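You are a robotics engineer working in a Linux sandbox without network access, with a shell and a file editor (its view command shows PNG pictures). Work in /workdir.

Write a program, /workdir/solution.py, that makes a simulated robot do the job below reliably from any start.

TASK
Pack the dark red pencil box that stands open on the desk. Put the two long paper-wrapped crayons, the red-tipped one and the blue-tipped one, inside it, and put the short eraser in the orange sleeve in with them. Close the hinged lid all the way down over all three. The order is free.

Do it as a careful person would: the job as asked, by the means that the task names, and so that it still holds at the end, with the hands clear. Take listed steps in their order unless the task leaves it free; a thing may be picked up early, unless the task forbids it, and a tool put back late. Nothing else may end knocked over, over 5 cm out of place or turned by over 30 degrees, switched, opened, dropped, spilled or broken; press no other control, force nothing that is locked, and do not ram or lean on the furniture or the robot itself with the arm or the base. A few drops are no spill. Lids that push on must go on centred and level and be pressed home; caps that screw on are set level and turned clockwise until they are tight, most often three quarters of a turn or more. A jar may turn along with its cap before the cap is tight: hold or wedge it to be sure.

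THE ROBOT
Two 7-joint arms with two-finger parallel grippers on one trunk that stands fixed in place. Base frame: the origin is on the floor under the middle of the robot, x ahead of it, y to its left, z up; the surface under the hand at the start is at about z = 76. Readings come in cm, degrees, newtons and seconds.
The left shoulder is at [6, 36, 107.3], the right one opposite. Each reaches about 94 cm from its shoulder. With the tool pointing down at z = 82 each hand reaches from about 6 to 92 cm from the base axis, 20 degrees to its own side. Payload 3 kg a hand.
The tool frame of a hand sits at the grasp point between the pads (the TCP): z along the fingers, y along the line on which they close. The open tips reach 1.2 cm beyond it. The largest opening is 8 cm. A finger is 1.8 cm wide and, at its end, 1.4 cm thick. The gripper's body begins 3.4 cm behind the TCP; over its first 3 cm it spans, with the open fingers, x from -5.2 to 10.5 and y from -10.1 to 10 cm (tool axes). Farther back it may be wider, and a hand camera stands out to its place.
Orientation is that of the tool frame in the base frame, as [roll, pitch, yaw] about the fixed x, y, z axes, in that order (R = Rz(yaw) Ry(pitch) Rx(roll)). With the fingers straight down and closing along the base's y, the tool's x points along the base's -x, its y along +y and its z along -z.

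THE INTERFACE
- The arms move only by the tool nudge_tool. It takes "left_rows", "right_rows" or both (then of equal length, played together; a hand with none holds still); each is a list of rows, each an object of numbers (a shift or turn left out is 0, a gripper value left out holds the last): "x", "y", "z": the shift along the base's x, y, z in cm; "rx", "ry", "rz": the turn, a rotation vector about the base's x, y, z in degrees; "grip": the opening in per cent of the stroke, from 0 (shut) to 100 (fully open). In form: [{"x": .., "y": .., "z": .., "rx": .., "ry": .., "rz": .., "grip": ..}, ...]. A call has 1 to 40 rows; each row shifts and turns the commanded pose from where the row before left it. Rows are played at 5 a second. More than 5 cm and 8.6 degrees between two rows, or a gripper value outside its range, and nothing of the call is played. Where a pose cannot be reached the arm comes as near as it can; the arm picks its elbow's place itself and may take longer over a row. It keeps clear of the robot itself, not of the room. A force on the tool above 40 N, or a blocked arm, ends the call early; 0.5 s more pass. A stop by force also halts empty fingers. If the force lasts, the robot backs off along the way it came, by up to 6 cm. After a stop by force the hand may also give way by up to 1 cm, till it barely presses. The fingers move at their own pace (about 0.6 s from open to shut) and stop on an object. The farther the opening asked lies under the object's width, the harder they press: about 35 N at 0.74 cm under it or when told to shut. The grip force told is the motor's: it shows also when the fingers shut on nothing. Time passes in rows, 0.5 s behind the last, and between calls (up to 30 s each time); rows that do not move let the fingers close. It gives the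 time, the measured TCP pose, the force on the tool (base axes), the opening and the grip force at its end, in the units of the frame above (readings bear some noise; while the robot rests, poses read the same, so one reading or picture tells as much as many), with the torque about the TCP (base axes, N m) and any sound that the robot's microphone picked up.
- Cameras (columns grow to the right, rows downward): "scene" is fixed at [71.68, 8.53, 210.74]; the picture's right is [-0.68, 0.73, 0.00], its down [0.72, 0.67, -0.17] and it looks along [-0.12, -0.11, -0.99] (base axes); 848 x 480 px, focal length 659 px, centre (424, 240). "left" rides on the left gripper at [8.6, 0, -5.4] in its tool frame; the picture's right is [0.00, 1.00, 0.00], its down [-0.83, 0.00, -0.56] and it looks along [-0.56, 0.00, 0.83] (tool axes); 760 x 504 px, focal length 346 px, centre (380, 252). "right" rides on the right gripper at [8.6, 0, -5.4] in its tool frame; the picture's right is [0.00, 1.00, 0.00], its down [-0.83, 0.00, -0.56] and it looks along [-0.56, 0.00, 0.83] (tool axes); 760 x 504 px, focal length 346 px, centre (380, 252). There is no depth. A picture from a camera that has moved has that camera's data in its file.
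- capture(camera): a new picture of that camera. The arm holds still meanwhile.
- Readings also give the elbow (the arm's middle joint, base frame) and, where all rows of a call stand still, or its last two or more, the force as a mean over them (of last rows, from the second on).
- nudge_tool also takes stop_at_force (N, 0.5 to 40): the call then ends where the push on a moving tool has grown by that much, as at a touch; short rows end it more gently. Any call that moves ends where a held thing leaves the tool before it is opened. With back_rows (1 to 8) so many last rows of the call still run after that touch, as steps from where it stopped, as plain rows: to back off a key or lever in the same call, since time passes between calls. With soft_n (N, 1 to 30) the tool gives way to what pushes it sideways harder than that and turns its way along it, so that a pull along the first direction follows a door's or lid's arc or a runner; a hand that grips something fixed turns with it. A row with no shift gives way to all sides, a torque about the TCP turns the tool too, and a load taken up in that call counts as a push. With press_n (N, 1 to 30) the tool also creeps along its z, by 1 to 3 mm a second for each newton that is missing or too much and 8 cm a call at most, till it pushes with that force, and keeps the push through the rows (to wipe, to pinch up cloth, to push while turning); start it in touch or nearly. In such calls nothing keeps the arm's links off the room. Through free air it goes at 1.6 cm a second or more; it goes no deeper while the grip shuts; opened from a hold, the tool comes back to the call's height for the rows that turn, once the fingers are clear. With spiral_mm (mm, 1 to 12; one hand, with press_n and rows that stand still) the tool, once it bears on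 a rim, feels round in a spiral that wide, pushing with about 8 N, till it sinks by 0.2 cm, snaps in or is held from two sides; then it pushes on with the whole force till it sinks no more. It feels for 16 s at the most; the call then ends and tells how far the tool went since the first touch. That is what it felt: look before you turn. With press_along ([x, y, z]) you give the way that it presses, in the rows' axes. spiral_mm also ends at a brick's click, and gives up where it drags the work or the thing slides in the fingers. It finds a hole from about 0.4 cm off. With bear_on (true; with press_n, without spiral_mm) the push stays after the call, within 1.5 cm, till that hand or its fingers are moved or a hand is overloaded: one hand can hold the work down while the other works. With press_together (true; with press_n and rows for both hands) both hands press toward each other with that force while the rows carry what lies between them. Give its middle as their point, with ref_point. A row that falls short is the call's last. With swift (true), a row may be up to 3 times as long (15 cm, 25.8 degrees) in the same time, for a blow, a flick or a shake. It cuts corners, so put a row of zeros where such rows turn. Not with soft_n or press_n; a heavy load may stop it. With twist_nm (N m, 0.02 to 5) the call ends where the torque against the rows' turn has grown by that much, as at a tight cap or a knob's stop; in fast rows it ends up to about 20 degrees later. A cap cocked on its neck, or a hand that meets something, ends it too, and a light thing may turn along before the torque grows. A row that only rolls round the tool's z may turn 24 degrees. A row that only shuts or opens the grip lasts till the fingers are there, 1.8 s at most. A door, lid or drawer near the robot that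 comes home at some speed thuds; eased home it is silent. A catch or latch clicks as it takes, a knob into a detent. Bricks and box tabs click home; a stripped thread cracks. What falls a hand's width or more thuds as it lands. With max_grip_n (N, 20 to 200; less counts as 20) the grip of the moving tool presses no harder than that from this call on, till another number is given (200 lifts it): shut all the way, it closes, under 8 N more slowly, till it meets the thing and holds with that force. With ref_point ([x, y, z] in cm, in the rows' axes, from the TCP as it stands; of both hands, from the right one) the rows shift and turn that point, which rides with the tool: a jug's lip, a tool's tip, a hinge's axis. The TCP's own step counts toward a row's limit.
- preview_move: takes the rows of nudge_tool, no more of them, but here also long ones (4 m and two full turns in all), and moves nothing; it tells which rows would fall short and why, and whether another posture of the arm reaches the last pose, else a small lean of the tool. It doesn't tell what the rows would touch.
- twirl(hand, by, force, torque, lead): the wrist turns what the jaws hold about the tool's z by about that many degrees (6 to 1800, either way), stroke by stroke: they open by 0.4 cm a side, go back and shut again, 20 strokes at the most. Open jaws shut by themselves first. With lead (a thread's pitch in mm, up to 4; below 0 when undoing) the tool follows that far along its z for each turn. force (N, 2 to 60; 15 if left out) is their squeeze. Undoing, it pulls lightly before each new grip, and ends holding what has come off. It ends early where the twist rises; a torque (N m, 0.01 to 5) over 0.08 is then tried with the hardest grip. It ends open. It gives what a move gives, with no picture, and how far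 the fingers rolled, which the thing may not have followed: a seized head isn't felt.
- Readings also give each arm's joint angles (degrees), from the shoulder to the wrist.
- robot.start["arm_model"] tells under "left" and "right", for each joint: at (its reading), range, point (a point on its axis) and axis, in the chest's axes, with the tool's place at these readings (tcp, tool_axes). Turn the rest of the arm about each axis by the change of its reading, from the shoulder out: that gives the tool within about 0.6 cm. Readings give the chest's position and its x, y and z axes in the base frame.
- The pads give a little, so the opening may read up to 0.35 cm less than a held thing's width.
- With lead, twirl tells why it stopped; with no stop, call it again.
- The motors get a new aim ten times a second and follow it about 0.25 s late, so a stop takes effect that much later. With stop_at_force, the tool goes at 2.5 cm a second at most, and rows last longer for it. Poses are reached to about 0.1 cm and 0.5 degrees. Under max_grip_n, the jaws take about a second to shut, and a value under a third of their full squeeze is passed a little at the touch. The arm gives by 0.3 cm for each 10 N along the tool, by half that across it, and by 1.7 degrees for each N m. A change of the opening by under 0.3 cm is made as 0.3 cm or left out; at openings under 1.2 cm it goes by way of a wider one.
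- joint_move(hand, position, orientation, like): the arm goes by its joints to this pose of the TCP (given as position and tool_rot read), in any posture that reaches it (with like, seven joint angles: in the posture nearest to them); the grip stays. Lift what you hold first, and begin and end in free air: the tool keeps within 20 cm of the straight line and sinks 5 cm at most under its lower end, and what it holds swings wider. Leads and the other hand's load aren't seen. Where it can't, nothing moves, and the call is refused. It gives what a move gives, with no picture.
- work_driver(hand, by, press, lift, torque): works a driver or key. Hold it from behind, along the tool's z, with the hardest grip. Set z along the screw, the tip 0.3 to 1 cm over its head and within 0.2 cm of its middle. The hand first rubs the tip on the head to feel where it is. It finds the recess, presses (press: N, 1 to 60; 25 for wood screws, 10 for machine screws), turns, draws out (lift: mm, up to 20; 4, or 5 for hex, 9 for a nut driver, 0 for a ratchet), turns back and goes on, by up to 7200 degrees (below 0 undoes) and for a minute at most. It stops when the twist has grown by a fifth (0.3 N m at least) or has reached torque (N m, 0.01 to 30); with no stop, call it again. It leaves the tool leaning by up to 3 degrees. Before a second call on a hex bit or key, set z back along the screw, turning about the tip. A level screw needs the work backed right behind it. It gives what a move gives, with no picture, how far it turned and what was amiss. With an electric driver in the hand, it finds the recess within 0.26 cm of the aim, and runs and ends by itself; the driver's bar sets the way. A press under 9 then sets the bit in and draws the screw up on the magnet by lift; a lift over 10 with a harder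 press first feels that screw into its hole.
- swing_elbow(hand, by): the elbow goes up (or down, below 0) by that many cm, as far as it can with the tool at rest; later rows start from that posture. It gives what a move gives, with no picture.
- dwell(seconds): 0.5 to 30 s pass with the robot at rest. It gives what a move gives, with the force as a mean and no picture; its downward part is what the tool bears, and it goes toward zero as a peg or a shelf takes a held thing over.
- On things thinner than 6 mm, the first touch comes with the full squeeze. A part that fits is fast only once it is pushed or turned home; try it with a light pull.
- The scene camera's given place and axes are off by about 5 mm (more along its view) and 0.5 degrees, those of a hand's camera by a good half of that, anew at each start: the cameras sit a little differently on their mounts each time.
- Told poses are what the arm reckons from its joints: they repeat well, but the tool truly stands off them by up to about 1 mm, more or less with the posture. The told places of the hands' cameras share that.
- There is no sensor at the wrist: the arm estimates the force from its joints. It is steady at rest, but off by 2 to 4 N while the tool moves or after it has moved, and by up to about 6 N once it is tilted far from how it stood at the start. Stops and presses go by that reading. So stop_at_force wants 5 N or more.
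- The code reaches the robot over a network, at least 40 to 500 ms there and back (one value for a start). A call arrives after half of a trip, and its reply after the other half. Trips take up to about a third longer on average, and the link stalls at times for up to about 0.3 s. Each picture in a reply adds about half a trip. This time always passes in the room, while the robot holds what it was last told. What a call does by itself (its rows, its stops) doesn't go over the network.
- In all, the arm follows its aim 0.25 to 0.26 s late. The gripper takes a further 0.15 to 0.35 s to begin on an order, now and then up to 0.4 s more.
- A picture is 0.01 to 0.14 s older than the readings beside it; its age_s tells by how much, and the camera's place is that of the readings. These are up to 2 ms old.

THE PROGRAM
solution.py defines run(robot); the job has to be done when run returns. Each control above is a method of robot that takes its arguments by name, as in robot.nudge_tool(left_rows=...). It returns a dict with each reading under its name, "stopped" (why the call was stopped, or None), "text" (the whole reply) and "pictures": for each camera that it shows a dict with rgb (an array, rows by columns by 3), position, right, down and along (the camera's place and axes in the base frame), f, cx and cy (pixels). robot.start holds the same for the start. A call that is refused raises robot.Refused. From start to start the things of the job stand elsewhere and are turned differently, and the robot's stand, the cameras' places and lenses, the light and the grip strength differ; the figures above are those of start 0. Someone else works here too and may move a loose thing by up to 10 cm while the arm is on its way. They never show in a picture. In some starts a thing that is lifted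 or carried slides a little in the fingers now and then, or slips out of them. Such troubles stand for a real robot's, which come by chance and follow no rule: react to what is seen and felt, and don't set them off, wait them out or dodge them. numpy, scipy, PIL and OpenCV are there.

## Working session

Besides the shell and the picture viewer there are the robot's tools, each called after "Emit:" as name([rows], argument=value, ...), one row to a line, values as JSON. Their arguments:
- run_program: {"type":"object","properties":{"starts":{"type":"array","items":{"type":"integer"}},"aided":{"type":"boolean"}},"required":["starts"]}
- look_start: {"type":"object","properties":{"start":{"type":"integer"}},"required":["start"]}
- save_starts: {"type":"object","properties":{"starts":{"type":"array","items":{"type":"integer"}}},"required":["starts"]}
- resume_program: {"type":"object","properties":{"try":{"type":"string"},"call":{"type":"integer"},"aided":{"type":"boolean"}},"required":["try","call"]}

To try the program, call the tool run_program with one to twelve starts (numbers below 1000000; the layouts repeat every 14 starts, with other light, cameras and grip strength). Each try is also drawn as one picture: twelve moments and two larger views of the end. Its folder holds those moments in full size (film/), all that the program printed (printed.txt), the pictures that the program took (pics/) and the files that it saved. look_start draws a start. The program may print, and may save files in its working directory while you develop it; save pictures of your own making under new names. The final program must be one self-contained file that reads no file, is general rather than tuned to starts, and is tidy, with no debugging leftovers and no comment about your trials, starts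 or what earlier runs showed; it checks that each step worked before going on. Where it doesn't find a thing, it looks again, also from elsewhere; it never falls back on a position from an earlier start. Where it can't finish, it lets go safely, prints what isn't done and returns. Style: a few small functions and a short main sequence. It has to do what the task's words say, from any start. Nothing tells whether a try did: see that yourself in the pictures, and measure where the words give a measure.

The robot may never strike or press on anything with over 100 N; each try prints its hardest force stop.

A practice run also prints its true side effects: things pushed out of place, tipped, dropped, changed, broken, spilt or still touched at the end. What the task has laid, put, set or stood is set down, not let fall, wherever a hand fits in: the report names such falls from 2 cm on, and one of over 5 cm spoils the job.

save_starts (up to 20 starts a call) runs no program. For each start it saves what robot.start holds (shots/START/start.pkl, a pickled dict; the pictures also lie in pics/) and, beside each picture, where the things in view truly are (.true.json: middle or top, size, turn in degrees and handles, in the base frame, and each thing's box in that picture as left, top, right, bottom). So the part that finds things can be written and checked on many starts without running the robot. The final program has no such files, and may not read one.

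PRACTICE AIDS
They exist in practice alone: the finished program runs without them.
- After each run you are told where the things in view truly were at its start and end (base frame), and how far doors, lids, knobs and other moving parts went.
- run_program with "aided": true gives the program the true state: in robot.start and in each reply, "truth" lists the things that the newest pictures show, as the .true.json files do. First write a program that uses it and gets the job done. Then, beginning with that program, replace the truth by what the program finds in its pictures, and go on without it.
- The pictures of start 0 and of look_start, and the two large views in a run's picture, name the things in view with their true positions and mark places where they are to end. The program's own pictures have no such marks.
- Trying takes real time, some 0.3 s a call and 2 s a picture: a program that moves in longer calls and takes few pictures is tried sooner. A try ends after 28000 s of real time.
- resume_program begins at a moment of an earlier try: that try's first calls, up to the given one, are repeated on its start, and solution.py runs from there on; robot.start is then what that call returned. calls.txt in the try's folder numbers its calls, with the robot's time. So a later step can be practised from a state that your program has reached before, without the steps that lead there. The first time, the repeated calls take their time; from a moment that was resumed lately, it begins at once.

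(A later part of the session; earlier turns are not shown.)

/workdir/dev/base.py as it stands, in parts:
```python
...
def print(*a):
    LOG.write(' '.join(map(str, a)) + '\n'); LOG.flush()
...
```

Emit:
run_program(starts=[1,2,3,4,5,6], aided=true)

```text
start 1: the program ran to its end; ended at 183 s after 144 calls; force stops 0; side effects: none; picture: runs/008_start1/film.png
truly, at the start (base frame, cm): crayon middle [59.8, 29.5, 76.4], turned 29.0 degrees; pencil box middle [50.0, -1.0, 77.7], turned 7.0 degrees; crayon middle [47.6, 20.0, 76.4], turned -178.0 degrees; eraser middle [43.2, -15.1, 76.6], turned 85.0 degrees; pencil box lid middle [49.1, 6.7, 84.7], turned to 100.0 degrees (shut 0.0, open 100.0); hole press lever middle [71.6, -36.0, 89.5], turned to -0.0 degrees (shut 0.0, open 30.0); chipboard scrap middle [69.0, -15.1, 76.1], turned -65.0 degrees; chipboard scrap middle [68.2, -28.0, 76.1], turned -20.0 degrees; hole press pin middle [76.5, -36.0, 83.0], slid to -0.0 (shut 0.0, open 2.2); self-adhesive rose middle [77.0, -23.0, 76.6], turned -16.0 degrees; self-adhesive rose middle [79.0, -18.5, 76.6], turned -53.0 degrees; waxed backing card middle [78.0, -20.8, 76.0], turned -98.0 degrees; hole press middle [75.2, -36.0, 81.0], turned -90.0 degrees; ink pad middle [74.0, 38.0, 76.8], turned -90.0 degrees
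truly, at the end (base frame, cm): crayon middle [54.4, -0.3, 76.7], turned 137.0 degrees; pencil box middle [50.1, -0.9, 77.7], turned 7.0 degrees; crayon middle [45.6, -1.4, 76.7], turned -123.0 degrees; eraser middle [68.0, -3.1, 76.7], turned 0.0 degrees; pencil box lid middle [50.1, -1.0, 80.6], turned to -0.0 degrees (shut 0.0, open 100.0); hole press lever middle [71.6, -36.0, 89.5], turned to -0.0 degrees (shut 0.0, open 30.0); embosser crank middle [69.3, -64.0, 87.2], turned to 0.0 degrees (shut 0.0, open 720.0); hole press pin middle [76.5, -36.0, 83.0], slid to -0.0 (shut 0.0, open 2.2); rubber stamp middle [70.0, 49.0, 77.4], turned -90.0 degrees; ink pad middle [74.0, 38.0, 76.8], turned -90.0 degrees; rubber stamp middle [75.5, 49.0, 77.4], turned -85.0 degrees; hole press middle [75.2, -36.0, 81.0], turned -90.0 degrees; embosser bed middle [77.5, -57.8, 79.8], slid to 0.0 (shut 0.0, open 12.0); chipboard scrap middle [68.2, -28.0, 76.1], turned -20.0 degrees; embosser roller middle [77.5, -64.0, 82.0], turned to -0.0 degrees (shut 0.0, open 360.0); wooden plaque middle [71.5, 61.0, 76.6], turned -87.0 degrees
truly, parts that move: pencil box lid turns from 0 (shut) to 100 (open) degrees: 100 at the start, -0 to 100 on the way, -0 at the end; hole press lever turns from 0 (shut) to 30 (open) degrees: -0 at the start, -0 to -0 on the way, -0 at the end; hole press pin slides from 0 (shut) to 22 (open) mm: -0 at the start, -0 to -0 on the way, -0 at the end; embosser bed slides from 0 (shut) to 120 (open) mm: 0 at the start, 0 to 0 on the way, 0 at the end; embosser roller turns from 0 (shut) to 360 (open) degrees: -0 at the start, -0 to -0 on the way, -0 at the end; embosser crank turns from 0 (shut) to 720 (open) degrees: 0 at the start, 0 to 0 on the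 way, 0 at the end; middle desk drawer slides from 0 (shut) to 320 (open) mm: 0 at the start, 0 to 0 on the way, 0 at the end

start 2: the program ran to its end; ended at 26 s after 19 calls; force stops 0; side effects: none; picture: runs/008_start2/film.png
truly, at the start (base frame, cm): crayon middle [59.8, 8.4, 76.4], turned 110.0 degrees; pencil box middle [69.6, -8.8, 77.7], turned 83.0 degrees; crayon middle [51.8, 33.8, 76.4], turned -108.0 degrees; eraser middle [57.8, -13.1, 76.6], turned 157.0 degrees; pencil box lid middle [61.9, -7.9, 84.7], turned to 100.0 degrees (shut 0.0, open 100.0); hole press lever middle [81.6, -36.0, 89.5], turned to -0.0 degrees (shut 0.0, open 30.0)
truly, at the end (base frame, cm): crayon middle [63.4, 5.2, 76.4], turned 81.0 degrees; pencil box middle [69.6, -8.8, 77.7], turned 83.0 degrees; crayon middle [51.8, 33.8, 76.4], turned -108.0 degrees; eraser middle [57.8, -13.1, 76.6], turned 157.0 degrees; pencil box lid middle [61.9, -7.9, 84.7], turned to 100.0 degrees (shut 0.0, open 100.0); middle desk drawer middle [68.1, 5.0, 65.3], slid to 0.0 (shut 0.0, open 32.0); hole press lever middle [81.6, -36.0, 89.5], turned to -0.0 degrees (shut 0.0, open 30.0); chipboard scrap middle [79.0, -15.1, 76.1], turned -65.0 degrees; pink craft mat middle [90.8, 5.0, 76.1], turned -103.0 degrees; sequin pot lid middle [94.3, 0.1, 77.8], turned -90.0 degrees; sequin pot middle [94.3, 0.1, 76.9], turned -90.0 degrees; chipboard scrap middle [85.1, 28.9, 76.1], turned -105.0 degrees; steel ruler middle [97.2, -0.3, 76.3], turned -103.0 degrees; hole press pin middle [86.5, -36.0, 83.0], slid to -0.0 (shut 0.0, open 2.2); self-adhesive rose middle [89.0, -18.5, 76.6], turned -53.0 degrees; waxed backing card middle [88.0, -20.8, 76.0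], turned -98.0 degrees
truly, parts that move: pencil box lid turns from 0 (shut) to 100 (open) degrees: 100 at the start, 100 to 100 on the way, 100 at the end; hole press lever turns from 0 (shut) to 30 (open) degrees: -0 at the start, -0 to -0 on the way, -0 at the end; hole press pin slides from 0 (shut) to 22 (open) mm: -0 at the start, -0 to -0 on the way, -0 at the end; embosser bed slides from 0 (shut) to 120 (open) mm: 0 at the start, 0 to 0 on the way, 0 at the end; embosser roller turns from 0 (shut) to 360 (open) degrees: -0 at the start, -0 to -0 on the way, -0 at the end; middle desk drawer slides from 0 (shut) to 320 (open) mm: 0 at the start, 0 to 0 on the way, 0 at the end
CRASH ^^^^^^^^^^^^
  File "solution.py", line 248, in go
    raise Setback(f"the {hand} hand did not get where it was sent ({stopped})")
<run_path>.Setback: the left hand did not get where it was sent (stopped in row 6 (left hand): the held thing left the tool; the commanded pose is now the measured one)

start 3: the program ran to its end; ended at 206 s after 153 calls; force stops 0; side effects: none; picture: runs/008_start3/film.png
truly, at the start (base frame, cm): crayon middle [65.7, 36.7, 76.4], turned -118.0 degrees; pencil box middle [54.3, 1.2, 77.7], turned 165.0 degrees; crayon middle [64.8, 25.1, 76.4], turned -47.0 degrees; eraser middle [57.3, -11.8, 76.6], turned -81.0 degrees; pencil box lid middle [52.2, -6.3, 84.7], turned to 100.0 degrees (shut 0.0, open 100.0); hole press lever middle [76.6, -41.0, 89.5], turned to -0.0 degrees (shut 0.0, open 30.0); chipboard scrap middle [74.0, -20.1, 76.1], turned -65.0 degrees; chipboard scrap middle [73.2, -33.0, 76.1], turned -20.0 degrees; rubber stamp middle [75.0, 44.0, 77.4], turned -90.0 degrees; ink pad middle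 [79.0, 33.0, 76.8], turned -90.0 degrees; self-adhesive rose middle [82.0, -28.0, 76.6], turned -16.0 degrees; hole press pin middle [81.5, -41.0, 83.0], slid to -0.0 (shut 0.0, open 2.2); rubber stamp middle [80.5, 44.0, 77.4], turned -85.0 degrees; waxed backing card middle [83.0, -25.8, 76.0], turned -98.0 degrees; self-adhesive rose middle [84.0, -23.5, 76.6], turned -53.0 degrees; chipboard scrap middle [80.1, 23.9, 76.1], turned -105.0 degrees
truly, at the end (base frame, cm): pencil box middle [54.6, 1.1, 77.7], turned 165.0 degrees; pencil box lid middle [54.6, 1.1, 80.6], turned to -0.0 degrees (shut 0.0, open 100.0); hole press lever middle [76.6, -41.0, 89.5], turned to -0.0 degrees (shut 0.0, open 30.0); hole press pin middle [81.5, -41.0, 83.0], slid to -0.0 (shut 0.0, open 2.2); rubber stamp middle [75.0, 44.0, 77.4], turned -90.0 degrees; embosser crank middle [74.3, -69.0, 87.2], turned to 0.0 degrees (shut 0.0, open 720.0); chipboard scrap middle [73.2, -33.0, 76.1], turned -20.0 degrees; hole press middle [80.2, -41.0, 81.0], turned -90.0 degrees; rubber stamp middle [80.5, 44.0, 77.4], turned -85.0 degrees; ink pad middle [79.0, 33.0, 76.8], turned -90.0 degrees; wooden plaque middle [76.5, 56.0, 76.6], turned -87.0 degrees; embosser bed middle [82.5, -62.8, 79.8], slid to 0.0 (shut 0.0, open 12.0); self-adhesive rose middle [82.0, -28.0, 76.6], turned -16.0 degrees; chipboard scrap middle [74.0, -20.1, 76.1], turned -65.0 degrees; embosser roller middle [82.5, -69.0, 82.0], turned to -0.0 degrees (shut 0.0, open 360.0); chipboard scrap middle [80.1, 23.9, 76.1], turned -105.0 degrees
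truly, parts that move: pencil box lid turns from 0 (shut) to 100 (open) degrees: 100 at the start, -0 to 100 on the way, -0 at the end; hole press lever turns from 0 (shut) to 30 (open) degrees: -0 at the start, -0 to -0 on the way, -0 at the end; hole press pin slides from 0 (shut) to 22 (open) mm: -0 at the start, -0 to -0 on the way, -0 at the end; embosser crank turns from 0 (shut) to 720 (open) degrees: 0 at the start, 0 to 0 on the way, 0 at the end; embosser bed slides from 0 (shut) to 120 (open) mm: 0 at the start, 0 to 0 on the way, 0 at the end; middle desk drawer slides from 0 (shut) to 320 (open) mm: 0 at the start, 0 to 0 on the way, 0 at the end; embosser roller turns from 0 (shut) to 360 (open) degrees: -0 at the start, -0 to -0 on the way, -0 at the end; roller yoke slides from 0 (shut) to 3 (open) mm: -0 at the start, -0 to -0 on the way, -0 at the end

start 4: the program ran to its end; ended at 165 s after 147 calls; force stops 0; side effects: none; picture: runs/008_start4/film.png
truly, at the start (base frame, cm): crayon middle [49.8, 33.3, 76.4], turned -73.0 degrees; pencil box middle [60.4, 0.4, 77.7], turned -105.0 degrees; crayon middle [49.9, 5.6, 76.4], turned -87.0 degrees; eraser middle [62.6, -36.9, 76.6], turned -138.0 degrees; pencil box lid middle [67.9, -1.6, 84.7], turned to 100.0 degrees (shut 0.0, open 100.0); hole press lever middle [76.6, -41.0, 89.5], turned to -0.0 degrees (shut 0.0, open 30.0); chipboard scrap middle [74.0, -20.1, 76.1], turned -65.0 degrees; chipboard scrap middle [73.2, -33.0, 76.1], turned -20.0 degrees; self-adhesive rose middle [82.0, -28.0, 76.6], turned -16.0 degrees; hole press pin middle [81.5, -41.0, 83.0], slid to -0.0 (shut 0.0, open 2.2); self-adhesive rose middle [84.0, -23.5, 76.6], turned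 -53.0 degrees; waxed backing card middle [83.0, -25.8, 76.0], turned -98.0 degrees
truly, at the end (base frame, cm): pencil box middle [60.6, 0.4, 77.7], turned -105.0 degrees; eraser middle [56.0, -18.0, 76.6], turned -135.0 degrees; pencil box lid middle [60.5, 0.4, 80.6], turned to -0.0 degrees (shut 0.0, open 100.0); hole press lever middle [76.6, -41.0, 89.5], turned to -0.0 degrees (shut 0.0, open 30.0); hole press pin middle [81.5, -41.0, 83.0], slid to -0.0 (shut 0.0, open 2.2); rubber stamp middle [75.0, 44.0, 77.4], turned -90.0 degrees; embosser crank middle [74.3, -69.0, 87.2], turned to 0.0 degrees (shut 0.0, open 720.0); chipboard scrap middle [73.2, -33.0, 76.1], turned -20.0 degrees; hole press middle [80.2, -41.0, 81.0], turned -90.0 degrees; rubber stamp middle [80.5, 44.0, 77.4], turned -85.0 degrees; wooden plaque middle [76.5, 56.0, 76.6], turned -87.0 degrees; ink pad middle [79.0, 33.0, 76.8], turned -90.0 degrees; embosser bed middle [82.5, -62.8, 79.8], slid to 0.0 (shut 0.0, open 12.0); self-adhesive rose middle [82.0, -28.0, 76.6], turned -16.0 degrees; chipboard scrap middle [74.0, -20.1, 76.1], turned -65.0 degrees; paint dauber middle [88.5, 56.0, 80.1], turned -90.0 degrees
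truly, parts that move: pencil box lid turns from 0 (shut) to 100 (open) degrees: 100 at the start, -0 to 100 on the way, -0 at the end; hole press lever turns from 0 (shut) to 30 (open) degrees: -0 at the start, -0 to -0 on the way, -0 at the end; hole press pin slides from 0 (shut) to 22 (open) mm: -0 at the start, -0 to -0 on the way, -0 at the end; embosser crank turns from 0 (shut) to 720 (open) degrees: 0 at the start, 0 to 0 on the way, 0 at the end; embosser bed slides from 0 (shut) to 120 (open) mm: 0 at the start, 0 to 0 on the way, 0 at the end; middle desk drawer slides from 0 (shut) to 320 (open) mm: 0 at the start, 0 to 0 on the way, 0 at the end; right desk drawer slides from 0 (shut) to 320 (open) mm: 0 at the start, 0 to 0 on the way, 0 at the end

start 5: the program ran to its end; ended at 26 s after 20 calls; force stops 0; side effects: none; picture: runs/008_start5/film.png
truly, at the start (base frame, cm): crayon middle [68.4, 34.2, 76.4], turned -78.0 degrees; pencil box middle [57.2, -3.1, 77.7], turned -40.0 degrees; crayon middle [59.9, 21.7, 76.4], turned -43.0 degrees; eraser middle [53.5, -27.6, 76.6], turned 155.0 degrees; pencil box lid middle [62.2, 2.9, 84.7], turned to 100.0 degrees (shut 0.0, open 100.0); ink pad middle [84.0, 28.0, 76.8], turned -90.0 degrees; rubber stamp middle [80.0, 39.0, 77.4], turned -90.0 degrees; chipboard scrap middle [79.0, -25.1, 76.1], turned -65.0 degrees; chipboard scrap middle [85.1, 18.9, 76.1], turned -105.0 degrees; rubber stamp middle [85.5, 39.0, 77.4], turned -85.0 degrees; hole press lever middle [81.6, -46.0, 89.5], turned to -0.0 degrees (shut 0.0, open 30.0); chipboard scrap middle [78.2, -38.0, 76.1], turned -20.0 degrees; middle desk drawer middle [68.1, -5.0, 65.3], slid to 0.0 (shut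 0.0, open 32.0); chipboard scrap middle [91.6, 20.3, 76.1], turned -40.0 degrees; wooden plaque middle [81.5, 51.0, 76.6], turned -87.0 degrees; self-adhesive rose middle [87.0, -33.0, 76.6], turned -16.0 degrees
truly, at the end (base frame, cm): crayon middle [77.3, 38.8, 76.4], turned -77.0 degrees; pencil box middle [57.2, -3.1, 77.7], turned -40.0 degrees; crayon middle [59.9, 21.7, 76.4], turned -43.0 degrees; eraser middle [53.5, -27.6, 76.6], turned 155.0 degrees; pencil box lid middle [62.2, 2.9, 84.7], turned to 100.0 degrees (shut 0.0, open 100.0); rubber stamp middle [80.0, 39.0, 77.4], turned -90.0 degrees; rubber stamp middle [85.5, 39.0, 77.4], turned -85.0 degrees; wooden plaque middle [81.5, 51.0, 76.6], turned -87.0 degrees; ink pad middle [84.0, 28.0, 76.8], turned -90.0 degrees; paint palette middle [96.0, 42.0, 76.5], turned -90.0 degrees; chipboard scrap middle [85.1, 18.9, 76.1], turned -105.0 degrees; chipboard card middle [97.5, 28.5, 76.1], turned -94.0 degrees; chipboard scrap middle [91.6, 20.3, 76.1], turned -40.0 degrees; hole press lever middle [81.6, -46.0, 89.5], turned to -0.0 degrees (shut 0.0, open 30.0); hole press pin middle [86.5, -46.0, 83.0], slid to -0.0 (shut 0.0, open 2.2); chipboard scrap middle [78.2, -38.0, 76.1], turned -20.0 degrees
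truly, parts that move: pencil box lid turns from 0 (shut) to 100 (open) degrees: 100 at the start, 100 to 100 on the way, 100 at the end; hole press lever turns from 0 (shut) to 30 (open) degrees: -0 at the start, -0 to -0 on the way, -0 at the end; middle desk drawer slides from 0 (shut) to 320 (open) mm: 0 at the start, 0 to 0 on the way, 0 at the end; hole press pin slides from 0 (shut) to 22 (open) mm: -0 at the start, -0 to -0 on the way, -0 at the end; embosser crank turns from 0 (shut) to 720 (open) degrees: 0 at the start, 0 to 0 on the way, 0 at the end; left desk drawer slides from 0 (shut) to 320 (open) mm: 0 at the start, 0 to 0 on the way, 0 at the end
CRASH          ~~~~^^^^^^^^^^^^^^^^^^^^^^^^
  File "solution.py", line 718, in g
    r = f(*a, **k)
  File "solution.py", line 585, in pick
    raise Setback(f"the fingers did not come down on the desk beside the {name}")
<run_path>.Setback: the fingers did not come down on the desk beside the red crayon

start 6: the program ran to its end; ended at 101 s after 67 calls; force stops 0; side effects: none; picture: runs/008_start6/film.png
truly, at the start (base frame, cm): crayon middle [67.6, 34.2, 76.4], turned 89.0 degrees; pencil box middle [60.5, 1.0, 77.7], turned -150.0 degrees; crayon middle [51.9, 24.7, 76.4], turned 39.0 degrees; eraser middle [45.5, -16.5, 76.6], turned -102.0 degrees; pencil box lid middle [64.4, -5.8, 84.7], turned to 100.0 degrees (shut 0.0, open 100.0); chipboard scrap middle [74.0, -25.1, 76.1], turned -65.0 degrees; pink craft mat middle [85.8, -5.0, 76.1], turned -103.0 degrees; hole press lever middle [76.6, -46.0, 89.5], turned to -0.0 degrees (shut 0.0, open 30.0); self-adhesive rose middle [84.0, -28.5, 76.6], turned -53.0 degrees; sequin pot lid middle [89.3, -9.8,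 77.8], turned -90.0 degrees; waxed backing card middle [83.0, -30.7, 76.0], turned -98.0 degrees; chipboard scrap middle [73.2, -37.9, 76.1], turned -20.0 degrees; self-adhesive rose middle [82.0, -33.0, 76.6], turned -16.0 degrees; sequin pot middle [89.3, -9.8, 76.9], turned -90.0 degrees; rubber stamp middle [75.0, 39.0, 77.4], turned -90.0 degrees; middle desk drawer middle [63.1, -5.0, 65.3], slid to 0.0 (shut 0.0, open 32.0)
truly, at the end (base frame, cm): crayon middle [56.5, -1.3, 76.7], turned 160.0 degrees; pencil box middle [60.5, 1.0, 77.7], turned -150.0 degrees; crayon middle [64.4, 3.2, 76.7], turned -100.0 degrees; eraser middle [53.0, -23.1, 76.6], turned -98.0 degrees; pencil box lid middle [64.4, -5.8, 84.7], turned to 100.0 degrees (shut 0.0, open 100.0); middle desk drawer middle [63.1, -5.0, 65.3], slid to 0.0 (shut 0.0, open 32.0); hole press lever middle [76.6, -46.0, 89.5], turned to -0.0 degrees (shut 0.0, open 30.0); chipboard scrap middle [74.0, -25.1, 76.1], turned -65.0 degrees; hole press pin middle [81.5, -46.0, 83.0], slid to -0.0 (shut 0.0, open 2.2); chipboard scrap middle [73.2, -37.9, 76.1], turned -20.0 degrees; embosser crank middle [74.3, -74.0, 87.2], turned to 0.0 degrees (shut 0.0, open 720.0); hole press middle [80.3, -46.0, 81.0], turned -90.0 degrees; waxed backing card middle [83.0, -30.7, 76.0], turned -98.0 degrees; self-adhesive rose middle [82.0, -33.0, 76.6], turned -16.0 degrees; self-adhesive rose middle [84.0, -28.5, 76.6], turned -53.0 degrees; pink craft mat middle [85.8, -5.0, 76.1], turned -103.0 degrees
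truly, parts that move: pencil box lid turns from 0 (shut) to 100 (open) degrees: 100 at the start, 100 to 100 on the way, 100 at the end; hole press lever turns from 0 (shut) to 30 (open) degrees: -0 at the start, -0 to -0 on the way, -0 at the end; middle desk drawer slides from 0 (shut) to 320 (open) mm: 0 at the start, 0 to 0 on the way, 0 at the end; hole press pin slides from 0 (shut) to 22 (open) mm: -0 at the start, -0 to -0 on the way, -0 at the end; embosser crank turns from 0 (shut) to 720 (open) degrees: 0 at the start, 0 to 0 on the way, 0 at the end; left desk drawer slides from 0 (shut) to 320 (open) mm: 0 at the start, 0 to 0 on the way, 0 at the end; embosser bed slides from 0 (shut) to 120 (open) mm: 0 at the start, 0 to 0 on the way, 0 at the end; embosser roller turns from 0 (shut) to 360 (open) degrees: -0 at the start, -0 to -0 on the way, -0 at the end
CRASH ne 718, in g
    r = f(*a, **k)
  File "solution.py", line 588, in pick
    check_held(rig, hand, name)
    ~~~~~~~~~~^^^^^^^^^^^^^^^^^
  File "solution.py", line 594, in check_held
    raise Setback(f"the {name} is not between the fingers")
<run_path>.Setback: the eraser is not between the fingers
```

```bash
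cd /workdir; for k in 2 5; do echo "--- $k"; cut -c1-260 runs/008_start$k/log.txt | grep -v '^  File\|^    ' | tail -14; done; echo --- 6;  cut -c1-260 runs/008_start6/log.txt | grep -v '^  File\|^    ' | tail -16
```

```text
--- 2
13.4 nudge_t l [59.06, 10.44, 81.41, -70.0, 12.0] F[1.1, 0.3, 0.8] g2.6 q7=-56.2 {}   
None capture l [59.06, 10.44, 81.41, -70.0, 12.0] F[1.1, 0.3, 0.8] g2.6 q7=-56.2 {'camera': 'left'}   cra[59.8,8.4,76.4]110/0 pen[69.6,-8.8,77.7]83/0 cra[51.8,33.8,76.4]-108/0 era[57.8,-13.1,76.6]157/0 lid100.0
15.7 nudge_t l [59.31, 9.77, 77.94, -70.0, 12.0] F[1.3, -0.5, -0.7] g2.6 q7=-55.8 {'stop_at_force': 6}   cra[59.8,8.4,76.4]110/0 pen[69.6,-8.8,77.7]83/0 cra[51.8,33.8,76.4]-108/0 era[57.8,-13.1,76.6]157/0 lid100.0
18.3 nudge_t l [59.34, 9.73, 77.37, -70.0, 12.0] F[0.7, -1.3, -0.3] g2.6 q7=-55.8 {'stop_at_force': 6} stopped in row 10 (left hand): the force on the tool changed by as much as was asked; the   cra[59.8,8.4,76.4]110/0 pen[69.6,-8.8,77.7]83/0 cra[51.8,33.8,76.
19.1 nudge_t l [59.33, 9.74, 77.48, -70.0, 12.0] F[0.6, -1.4, -0.9] g2.6 q7=-55.8 {}   
21.3 nudge_t l [59.32, 9.74, 77.48, -70.0, 12.0] F[0.6, -1.5, -0.9] g0.68 q7=-55.8 {'max_grip_n': 25}   
== put ['left', Hold(name='red crayon', lean=12, ahead=1.4)]
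   choose_place [[71.3, -3.6, 77.8, -147.0, 12.0]] 0.0s
24.0 nudge_t l [58.09, 12.98, 93.98, -70.0, 11.9] F[2.1, -0.9, -0.5] g0.68 q7=-56.9 {}   
25.7 nudge_t l [63.91, 5.55, 93.98, -104.34, 11.9] F[0.7, -1.0, -1.8] g0.0 q7=-82.6 {} stopped in row 6 (left hand): the held thing left the tool; the commanded pose is now the  thud 
!! put Setback('the left hand did not get where it was sent (stopped in row 6 (left hand): the held thing left the tool; the commanded pose is now the measured one)')
Traceback (most recent call last):
<run_path>.Setback: the left hand did not get where it was sent (stopped in row 6 (left hand): the held thing left the tool; the commanded pose is now the measured one)

--- 5
14.3 nudge_t l [67.94, 36.48, 81.34, -78.04, 12.1] F[-1.3, -1.3, -0.1] g2.63 q7=-93.1 {}   
None capture l [67.94, 36.48, 81.34, -78.04, 12.1] F[-1.3, -1.3, -0.1] g2.63 q7=-93.1 {'camera': 'left'}   cra[77.3,38.8,76.4]-77/89 pen[57.2,-3.1,77.7]-40/0 cra[59.9,21.7,76.4]-43/0 era[53.5,-27.6,76.6]155/0 lid100.0
17.1 nudge_t l [67.08, 39.81, 98.0, -77.52, 12.1] F[-1.4, -1.0, -0.6] g2.63 q7=-91.7 {}   
   choose_grasp ['left', Hold(name='red crayon', lean=12, ahead=1.4), [77.0, 40.2, 77.5, -77.0, 12.0], np.float64(2.6), 'places_in_box'] 0.7s
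19.6 nudge_t l [76.01, 44.42, 98.05, -77.2, 11.8] F[0.3, -0.5, 0.1] g2.63 q7=-91.4 {}   
21.2 nudge_t l [76.45, 42.44, 89.16, -77.16, 11.8] F[-0.9, -0.3, -0.2] g2.63 q7=-91.4 {}   
None capture l [76.45, 42.44, 89.16, -77.16, 11.8] F[-0.9, -0.3, -0.2] g2.63 q7=-91.4 {'camera': 'left'}   cra[77.3,38.8,76.4]-77/89 pen[57.2,-3.1,77.7]-40/0 cra[59.9,21.7,76.4]-43/0 era[53.5,-27.6,76.6]155/0 lid100.0
23.4 nudge_t l [76.81, 41.05, 81.44, -76.72, 12.5] F[-1.1, -2.0, 0.0] g2.63 q7=-92.3 {}   
None capture l [76.81, 41.05, 81.44, -76.72, 12.5] F[-1.1, -2.0, 0.0] g2.63 q7=-92.3 {'camera': 'left'}   cra[77.3,38.8,76.4]-77/89 pen[57.2,-3.1,77.7]-40/0 cra[59.9,21.7,76.4]-43/0 era[53.5,-27.6,76.6]155/0 lid100.0
25.7 nudge_t l [76.95, 40.78, 80.3, -76.96, 12.0] F[0.0, -1.5, 0.2] g2.63 q7=-92.1 {'stop_at_force': 6} stopped in row 5 (left hand): the force on the tool changed by as much as was asked; the c  cra[77.3,38.8,76.4]-77/89 pen[57.2,-3.1,77.7]-40/0 cra[59.9,21.7
!! pick Setback('the fingers did not come down on the desk beside the red crayon')
Traceback (most recent call last):
<run_path>.Setback: the fingers did not come down on the desk beside the red crayon

--- 6
== pick ['eraser', 'left']
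   choose_grasp ['left', Hold(name='eraser', lean=0, ahead=1.4), [45.8, -15.1, 77.3, -102.0, 0.0], np.float64(4.0), 'places_in_box'] 1.5s
85.5 nudge_t r [59.95, -48.46, 110.01, -0.1, -19.9] F[0.6, -0.9, -0.3] g8.0 q7=-12.3 {}   
87.6 nudge_t l [45.85, -15.1, 98.02, -101.8, -0.1] F[0.1, 1.6, 0.7] g3.98 q7=-38.9 {}   
89.2 nudge_t l [45.74, -15.18, 89.3, -102.3, -0.0] F[0.2, -1.4, 3.3] g3.98 q7=-36.6 {}   
None capture l [45.74, -15.18, 89.3, -102.3, -0.0] F[0.2, -1.4, 3.3] g3.98 q7=-36.6 {'camera': 'left'}   cra[56.5,-1.3,76.7]160/0 pen[60.5,1.0,77.7]-150/0 cra[64.4,3.2,76.7]-100/0 era[45.5,-16.5,76.6]-102/0 lid100.0
91.2 nudge_t l [45.81, -15.14, 81.35, -102.3, 0.0] F[0.2, 1.6, 1.2] g3.98 q7=-34.0 {}   
None capture l [45.81, -15.14, 81.35, -102.3, 0.0] F[0.2, 1.6, 1.2] g3.98 q7=-34.0 {'camera': 'left'}   cra[56.5,-1.3,76.7]160/0 pen[60.5,1.0,77.7]-150/0 cra[64.4,3.2,76.7]-100/0 era[45.5,-16.5,76.6]-102/0 lid100.0
94.2 nudge_t l [45.82, -15.1, 77.76, -101.8, -0.1] F[0.7, 0.8, 1.6] g3.98 q7=-32.1 {'stop_at_force': 6}   cra[56.5,-1.3,76.7]160/0 pen[60.5,1.0,77.7]-150/0 cra[64.4,3.2,76.7]-100/0 era[53.0,-23.1,76.6]-98/0 lid100.0
96.8 nudge_t l [45.88, -15.15, 77.22, -101.7, -0.0] F[1.0, 0.9, 1.3] g3.98 q7=-32.1 {'stop_at_force': 6} stopped in row 9 (left hand): the force on the tool changed by as much as was asked; the c  cra[56.5,-1.3,76.7]160/0 pen[60.5,1.0,77.7]-150/0 cra[64.4,3.2,
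97.8 nudge_t l [45.89, -15.13, 77.35, -101.7, 0.0] F[1.3, 0.5, 0.3] g3.98 q7=-32.2 {}   
100.8 nudge_t l [45.9, -15.13, 77.36, -101.7, 0.0] F[1.3, 0.5, 0.3] g0.0 q7=-32.2 {'max_grip_n': 25}   
!! pick Setback('the eraser is not between the fingers')
Traceback (most recent call last):
<run_path>.Setback: the eraser is not between the fingers
```

```bash
cd /workdir; for k in 1 4; do echo "--- $k"; awk '/== pick .*eraser/{f=1} /== half_shut/{f=0} f' runs/008_start$k/log.txt | cut -c1-230 | grep -v preview_ | head -40; done
```

```text
--- 1
== pick ['eraser', 'left']
   preview refuses right [49.4, -3.1, 77.6, 81.0, 0.0] right hand would fall short: row 2, 3, 4, 5, 6 (row 2: the arm would meet the other arm; short by 1.9 cm and 5.0 degrees; no clear posture reaches the last pose from here; it 
   preview refuses right [49.6, -2.5, 77.6, 89.0, 0.0] right hand would fall short: row 2, 3, 4, 5, 6 (row 2: the arm would meet the other arm; short by 2.8 cm and 7.0 degrees; no clear posture reaches the last pose from here; it 
   preview refuses right [49.6, -3.9, 77.6, 89.0, 0.0] right hand would fall short: row 2, 3, 4, 5, 6 (row 2: the arm would meet the other arm; short by 1.5 cm and 4.0 degrees; no clear posture reaches the last pose from here; it 
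   preview refuses right [49.6, -3.2, 77.8, 89.0, 12.0] right hand would fall short: row 6, 7 (row 6: the arm would meet the other arm; short by 10.5 cm and 2.0 degrees; no clear posture reaches the last pose from here; it does wi
   preview refuses right [49.4, -3.1, 77.6, 81.0, 0.0] right hand would fall short: row 2, 3, 4, 5, 6 (row 2: the arm would meet the other arm; short by 1.9 cm and 4.0 degrees; no clear posture reaches the last pose from here; it 
   preview refuses right [49.4, -3.1, 77.6, 81.0, 0.0] right hand would fall short: row 3, 4, 5, 6, 7 (row 3: the arm would meet the other arm; short by 1.9 cm and 6.0 degrees; no clear posture reaches the last pose from here; it 
   preview refuses right [49.6, -3.2, 77.9, 89.0, 22.0] right hand would fall short: row 6, 7 (row 6: the arm would meet the other arm; short by 6.7 cm and 1.0 degrees; no clear posture reaches the last pose from here; it does wit
   preview refuses right [49.6, -2.5, 77.6, 89.0, 0.0] right hand would fall short: row 2, 3, 4, 5, 6 (row 2: the arm would meet the other arm; short by 2.3 cm and 5.0 degrees; no clear posture reaches the last pose from here; it 
   preview refuses right [49.6, -2.5, 77.6, 89.0, 0.0] right hand would fall short: row 3, 4, 5, 6, 7 (row 3: the arm would meet the other arm; short by 2.8 cm and 8.0 degrees; no clear posture reaches the last pose from here; it 
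   preview refuses right [49.6, -3.9, 77.6, 89.0, 0.0] right hand would fall short: row 2, 3, 4, 5, 6 (row 2: the arm would meet the other arm; short by 1.1 cm and 2.0 degrees; no clear posture reaches the last pose from here; it 
   preview refuses right [49.6, -3.9, 77.6, 89.0, 0.0] right hand would fall short: row 3, 4, 5, 6, 7 (row 3: the arm would meet the other arm; short by 1.3 cm and 4.0 degrees; no clear posture reaches the last pose from here; it 
   preview refuses right [49.6, -3.2, 77.8, 89.0, 12.0] right hand would fall short: row 5, 6 (row 5: the arm would meet the other arm; short by 12.0 cm and 12.0 degrees; no clear posture reaches the last pose from here; it does w
   preview refuses right [68.7, -0.0, 77.3, 180.0, 0.0] right hand would fall short: row 2, 3, 4, 5, 6, 7, 8 (row 2: the arm would meet the other arm; short by 2.8 cm and 7.0 degrees; no clear posture reaches the last pose from he
   choose_grasp ['left', Hold(name='eraser', lean=0, ahead=0.7), [43.3, -14.4, 77.3, -95.0, 0.0], np.float64(4.0), 'places_on_desk'] 3.4s
83.5 nudge_t r [60.03, -47.09, 109.96, 0.23, -19.8] F[1.7, -0.5, 2.1] g7.99 q7=-11.4 {}   
88.4 nudge_t l [43.16, -14.42, 97.96, -95.6, 0.1] F[0.8, -0.1, -0.7] g4.0 q7=-58.6 {}   
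89.8 nudge_t l [43.36, -14.45, 89.34, -94.9, -0.2] F[-0.5, -1.0, 0.7] g4.0 q7=-61.9 {}   
None capture l [43.36, -14.45, 89.34, -94.9, -0.2] F[-0.5, -1.0, 0.7] g4.0 q7=-61.9 {'camera': 'left'}   cra[54.3,-0.4,76.7]137/0 pen[50.0,-1.0,77.7]7/0 cra[45.5,-1.5,76.7]-123/0 era[43.2,-15.1,76.6]85/0 lid100.0
91.3 nudge_t l [43.25, -14.3, 81.27, -94.9, 0.3] F[0.0, -0.6, 0.7] g4.0 q7=-65.9 {}   
None capture l [43.25, -14.3, 81.27, -94.9, 0.3] F[0.0, -0.6, 0.7] g4.0 q7=-65.9 {'camera': 'left'}   cra[54.3,-0.4,76.7]137/0 pen[50.0,-1.0,77.7]7/0 cra[45.5,-1.5,76.7]-123/0 era[43.2,-15.1,76.6]85/0 lid100.0
93.4 nudge_t l [43.23, -14.46, 77.89, -94.9, 0.1] F[-0.1, -1.4, 0.4] g4.0 q7=-67.2 {'stop_at_force': 6}   cra[54.3,-0.4,76.7]137/0 pen[50.0,-1.0,77.7]7/0 cra[45.5,-1.5,76.7]-123/0 era[43.2,-15.1,76.6]85/0 lid100.0
95.9 nudge_t l [43.29, -14.49, 77.25, -94.9, -0.3] F[-0.5, -1.5, -0.1] g4.0 q7=-67.0 {'stop_at_force': 6} stopped in row 10 (left hand): the force on the tool changed by as much as was asked; the   cra[54.3,-0.4,76.7]137/0 pen[50.
96.7 nudge_t l [43.2, -14.45, 77.35, -94.9, -0.3] F[-0.3, -0.6, -0.2] g4.0 q7=-67.0 {}   
98.9 nudge_t l [43.2, -14.45, 77.34, -94.9, -0.3] F[-0.3, -0.7, -0.2] g2.15 q7=-67.0 {'max_grip_n': 25}   
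== put ['left', Hold(name='eraser', lean=0, ahead=0.7)]
   choose_place [[68.7, -3.0, 77.3, -180.0, 0.0]] 0.1s
100.2 nudge_t l [43.16, -14.51, 86.03, -94.9, -0.3] F[1.0, -0.4, 0.1] g2.15 q7=-63.8 {}   
103.6 nudge_t l [68.69, -2.93, 86.06, -179.8, 0.1] F[0.3, 0.1, 0.1] g2.15 q7=-165.0 {}   
None capture l [68.69, -2.93, 86.06, -179.8, 0.1] F[0.3, 0.1, 0.1] g2.15 q7=-165.0 {'camera': 'left'}   cra[54.3,-0.4,76.7]137/0 pen[50.0,-1.0,77.7]7/0 cra[45.5,-1.5,76.7]-123/0 era[68.0,-3.0,85.3]0/1 lid100.0
   choose_place [[68.7, -3.0, 77.3, -180.0, 0.0]] 0.1s
104.6 nudge_t l [68.75, -2.98, 86.05, -180.3, 0.1] F[0.6, 0.0, -0.1] g2.15 q7=-165.3 {}   
105.6 nudge_t l [68.72, -3.02, 82.33, -180.3, 0.1] F[0.3, 0.0, -0.1] g2.15 q7=-165.9 {}   
None capture l [68.72, -3.02, 82.33, -180.3, 0.1] F[0.3, 0.0, -0.1] g2.15 q7=-165.9 {'camera': 'left'}   cra[54.3,-0.4,76.7]137/0 pen[50.0,-1.0,77.7]7/0 cra[45.5,-1.5,76.7]-123/0 era[68.0,-3.1,81.6]0/1 lid100.0
108.3 nudge_t l [68.63, -3.09, 77.77, -179.8, -0.3] F[0.4, -0.4, -0.4] g2.15 q7=-167.1 {'stop_at_force': 6}   cra[54.3,-0.4,76.7]137/0 pen[50.0,-1.0,77.7]7/0 cra[45.5,-1.5,76.7]-123/0 era[68.0,-3.2,77.0]0/0 lid100.0
110.2 nudge_t l [68.69, -3.03, 77.58, -179.8, 0.2] F[-0.5, -0.7, 0.5] g2.15 q7=-166.9 {'stop_at_force': 6} stopped in row 4 (left hand): the force on the tool changed by as much as was asked; the c  cra[54.3,-0.4,76.7]137/0 pen[50
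111.8 nudge_t l [68.69, -3.03, 77.58, -179.8, 0.2] F[-0.1, -0.5, 0.2] g3.15 q7=-166.9 {'max_grip_n': 25}   
113.4 nudge_t l [68.73, -2.94, 83.91, -179.8, 0.2] F[0.4, 0.0, -1.2] g3.15 q7=-166.7 {}   
114.6 nudge_t l [68.71, -3.0, 91.04, -180.1, -0.3] F[0.5, 0.0, -1.1] g7.96 q7=-166.1 {}   
None capture l [68.71, -3.0, 91.04, -180.1, -0.3] F[0.5, 0.0, -1.1] g7.96 q7=-166.1 {'camera': 'left'}   cra[54.3,-0.4,76.7]137/0 pen[50.0,-1.0,77.7]7/0 cra[45.5,-1.5,76.7]-123/0 era[68.0,-3.1,76.7]0/3 lid100.0
--- 4
== pick ['eraser', 'left']
   preview refuses right [58.7, 1.8, 77.6, -31.0, 0.0] right hand would fall short: row 5, 6 (row 5: the arm would meet the other arm; short by 5.0 cm and 7.0 degrees; no clear posture reaches the last pose from here; it does with
   preview refuses right [58.6, 1.6, 77.8, -23.0, 12.0] right hand would fall short: row 6, 7 (row 6: the arm would meet the other arm; short by 7.4 cm and 11.0 degrees; no clear posture reaches the last pose from here; it does wi
   preview refuses right [58.6, 1.6, 77.9, -23.0, 22.0] right hand would fall short: row 6, 7 (row 6: the arm would meet the other arm; short by 9.6 cm and 14.0 degrees; no clear posture reaches the last pose from here; it does wi
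   preview refuses right [58.7, 1.8, 77.6, -31.0, 0.0] right hand would fall short: row 5, 6 (row 5: the arm would meet the other arm; short by 5.0 cm and 5.0 degrees; no clear posture reaches the last pose from here; it does with
   preview refuses right [57.9, 1.9, 77.6, -23.0, 0.0] right hand would fall short: row 5, 6 (row 5: the arm would meet the other arm; short by 5.0 cm and 6.0 degrees; no clear posture reaches the last pose from here; it does with
   preview refuses right [58.6, 1.6, 77.8, -23.0, 12.0] right hand would fall short: row 5, 6 (row 5: the arm would meet the other arm; short by 8.7 cm and 10.0 degrees; no clear posture reaches the last pose from here; it does wi
   preview refuses right [59.2, 1.3, 77.6, -23.0, 0.0] right hand would fall short: row 5, 6 (row 5: the arm would meet the other arm; short by 4.8 cm and 6.0 degrees; no clear posture reaches the last pose from here; it does with
   preview refuses right [57.9, 1.9, 77.6, -23.0, 0.0] right hand would fall short: row 6, 7 (row 6: the arm would meet the other arm; short by 5.0 cm and 8.0 degrees; no clear posture reaches the last pose from here; it does with
   preview refuses right [59.2, 1.3, 77.8, -23.0, 12.0] right hand would fall short: row 6, 7 (row 6: the arm would meet the other arm; short by 7.3 cm and 11.0 degrees; no clear posture reaches the last pose from here; it does wi
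   preview refuses right [58.6, 1.6, 77.9, -23.0, 22.0] right hand would fall short: row 6, 7 (row 6: the arm would meet the other arm; short by 9.9 cm and 11.0 degrees; no clear posture reaches the last pose from here; it does wi
   preview refuses right [58.6, 1.6, 77.9, -23.0, 22.0] right hand would fall short: row 6, 7 (row 6: the arm would meet the other arm; short by 9.1 cm and 16.0 degrees; no clear posture reaches the last pose from here; it does wi
   preview refuses right [59.2, 1.3, 77.6, -23.0, 0.0] right hand would fall short: row 5, 6 (row 5: the arm would meet the other arm; short by 4.8 cm and 4.0 degrees; no clear posture reaches the last pose from here; it does with
   preview refuses right [56.0, 18.0, 77.6, -45.0, 22.0] right hand would fall short: row 6, 7, 8 (row 6: the arm would meet the other arm; short by 5.7 cm and 8.0 degrees; another posture of the arm reaches the last pose)
   preview refuses right [55.5, 18.5, 77.5, -45.0, 12.0] right hand would fall short: row 6, 7 (row 6: the arm would meet the other arm; short by 25.1 cm and 37.0 degrees; another posture of the arm reaches the last pose)
   preview refuses right [56.0, 18.0, 77.5, -45.0, 12.0] right hand would fall short: row 6, 7 (row 6: the arm would meet the other arm; short by 24.4 cm and 36.0 degrees; another posture of the arm reaches the last pose)
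   preview refuses right [56.0, 18.0, 77.5, -45.0, 12.0] right hand would fall short: row 5, 6 (row 5: the arm would meet the other arm; short by 24.9 cm and 31.0 degrees; another posture of the arm reaches the last pose)
   preview refuses right [55.5, 18.5, 77.6, -45.0, 22.0] right hand would fall short: row 6, 7, 8 (row 6: the arm would meet the other arm; short by 5.9 cm and 9.0 degrees; another posture of the arm reaches the last pose)
   choose_grasp ['right', Hold(name='eraser', lean=12, ahead=1.4), [61.6, -37.8, 77.5, 42.0, 12.0], np.float64(4.0), 'places_on_desk'] 1.6s
72.7 nudge_t l [59.98, 44.01, 109.94, 0.13, -20.1] F[-0.4, 0.6, -0.1] g7.97 q7=-19.3 {}   
74.9 nudge_t r [58.25, -40.78, 98.01, 42.24, 11.9] F[-0.6, 0.8, 2.4] g4.0 q7=-60.3 {}   
76.3 nudge_t r [59.71, -39.52, 89.21, 41.72, 12.0] F[0.7, 0.2, 2.3] g4.0 q7=-64.1 {}   
None capture r [59.71, -39.52, 89.21, 41.72, 12.0] F[0.7, 0.2, 2.3] g4.0 q7=-64.1 {'camera': 'right'}   cra[59.3,-3.9,76.7]25/0 pen[60.4,0.4,77.7]-105/0 cra[61.7,4.6,76.7]-55/0 era[62.6,-36.9,76.6]-138/0 lid100.0
77.8 nudge_t r [60.94, -38.38, 81.44, 42.16, 12.2] F[2.2, 0.9, 2.3] g4.0 q7=-69.0 {}   
None capture r [60.94, -38.38, 81.44, 42.16, 12.2] F[2.2, 0.9, 2.3] g4.0 q7=-69.0 {'camera': 'right'}   cra[59.3,-3.9,76.7]25/0 pen[60.4,0.4,77.7]-105/0 cra[61.7,4.6,76.7]-55/0 era[62.6,-36.9,76.6]-138/0 lid100.0
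80.2 nudge_t r [61.57, -37.83, 77.93, 41.82, 12.0] F[1.9, 1.1, 3.1] g4.0 q7=-69.4 {'stop_at_force': 6}   cra[59.3,-3.9,76.7]25/0 pen[60.4,0.4,77.7]-105/0 cra[61.7,4.6,76.7]-55/0 era[62.6,-36.9,76.6]-138/0 lid100.0
82.5 nudge_t r [61.6, -37.84, 77.41, 41.82, 12.0] F[0.2, 1.0, 2.8] g4.0 q7=-69.6 {'stop_at_force': 6} stopped in row 9 (right hand): the force on the tool changed by as much as was asked; the   cra[59.3,-3.9,76.7]25/0 pen[60.4,0.4
83.3 nudge_t r [61.6, -37.84, 77.51, 41.82, 12.0] F[0.3, 0.7, 1.4] g4.0 q7=-69.5 {}   
85.5 nudge_t r [61.6, -37.82, 77.52, 41.84, 11.7] F[0.8, 0.2, 1.9] g2.12 q7=-68.9 {'max_grip_n': 25}   
== put ['right', Hold(name='eraser', lean=12, ahead=1.4)]
   choose_place [[55.0, -19.0, 77.5, 45.0, 12.0]] 0.1s
86.8 nudge_t r [60.28, -38.98, 85.98, 41.94, 11.9] F[1.3, 0.3, -1.9] g2.12 q7=-65.5 {}   
88.8 nudge_t r [55.01, -19.01, 86.04, 45.28, 11.9] F[0.9, 1.0, 1.7] g2.12 q7=-40.4 {}   
None capture r [55.01, -19.01, 86.04, 45.28, 11.9] F[0.9, 1.0, 1.7] g2.12 q7=-40.4 {'camera': 'right'}   cra[59.3,-3.9,76.7]25/0 pen[60.4,0.4,77.7]-105/0 cra[61.7,4.6,76.7]-55/0 era[55.9,-18.0,85.1]-134/0 lid100.0
   choose_place [[55.0, -19.0, 77.5, 45.0, 12.0]] 0.1s
90.0 nudge_t r [54.99, -18.97, 86.03, 44.78, 11.9] F[0.6, 1.4, 2.3] g2.12 q7=-39.8 {}   
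91.0 nudge_t r [54.97, -18.97, 82.44, 44.78, 12.0] F[1.2, 0.5, 0.7] g2.12 q7=-41.7 {}   
None capture r [54.97, -18.97, 82.44, 44.78, 12.0] F[1.2, 0.5, 0.7] g2.12 q7=-41.7 {'camera': 'right'}   cra[59.3,-3.9,76.7]25/0 pen[60.4,0.4,77.7]-105/0 cra[61.7,4.6,76.7]-55/0 era[56.0,-18.0,81.5]-135/0 lid100.0
93.5 nudge_t r [55.01, -18.97, 78.02, 45.34, 12.3] F[-0.9, -0.4, 1.4] g2.12 q7=-44.9 {'stop_at_force': 6}   cra[59.3,-3.9,76.7]25/0 pen[60.4,0.4,77.7]-105/0 cra[61.7,4.6,76.7]-55/0 era[56.0,-18.0,77.1]-134/1 lid100.0
95.1 nudge_t r [55.04, -19.01, 77.52, 44.86, 11.9] F[0.2, -1.0, 1.2] g2.12 q7=-43.9 {'stop_at_force': 6}   cra[59.3,-3.9,76.7]25/0 pen[60.4,0.4,77.7]-105/0 cra[61.7,4.6,76.7]-55/0 era[56.0,-18.0,76.6]-135/0 lid100.0
```

```bash
cd /workdir; cat > dev/sheet.py <<'E'
import sys,pickle,numpy as np,cv2
run=sys.argv[1]; idx=[int(i) for i in sys.argv[2].split(',')]
P=pickle.load(open(f'runs/{run}/shots.pkl','rb'))
ims=[]
for i in idx:
    im=P[i]['rgb'][...,::-1].copy(); cv2.putText(im,f"{i} {P[i].get('step','')} {P[i].get('cam')}",(5,20),0,.6,(255,255,255),2); ims.append(im)
c=int(sys.argv[3]) if len(sys.argv)>3 else 2
while len(ims)%c: ims.append(0*ims[0])
im=np.vstack([np.hstack(ims[i:i+c]) for i in range(0,len(ims),c)])
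if im.shape[1]>1600: im=cv2.resize(im,None,fx=1600/im.shape[1],fy=1600/im.shape[1],interpolation=cv2.INTER_AREA)
cv2.imwrite('pics/sheet.png',im); print(len(P),[ (i,p.get('step')) for i,p in enumerate(P)])
E
python3 dev/sheet.py 008_start5 0,1,2,3,6,7
```

```text
8 [(0, 'survey'), (1, 'survey'), (2, 'survey'), (3, 'survey'), (4, 'pick'), (5, 'pick'), (6, 'pick'), (7, 'pick')]
```

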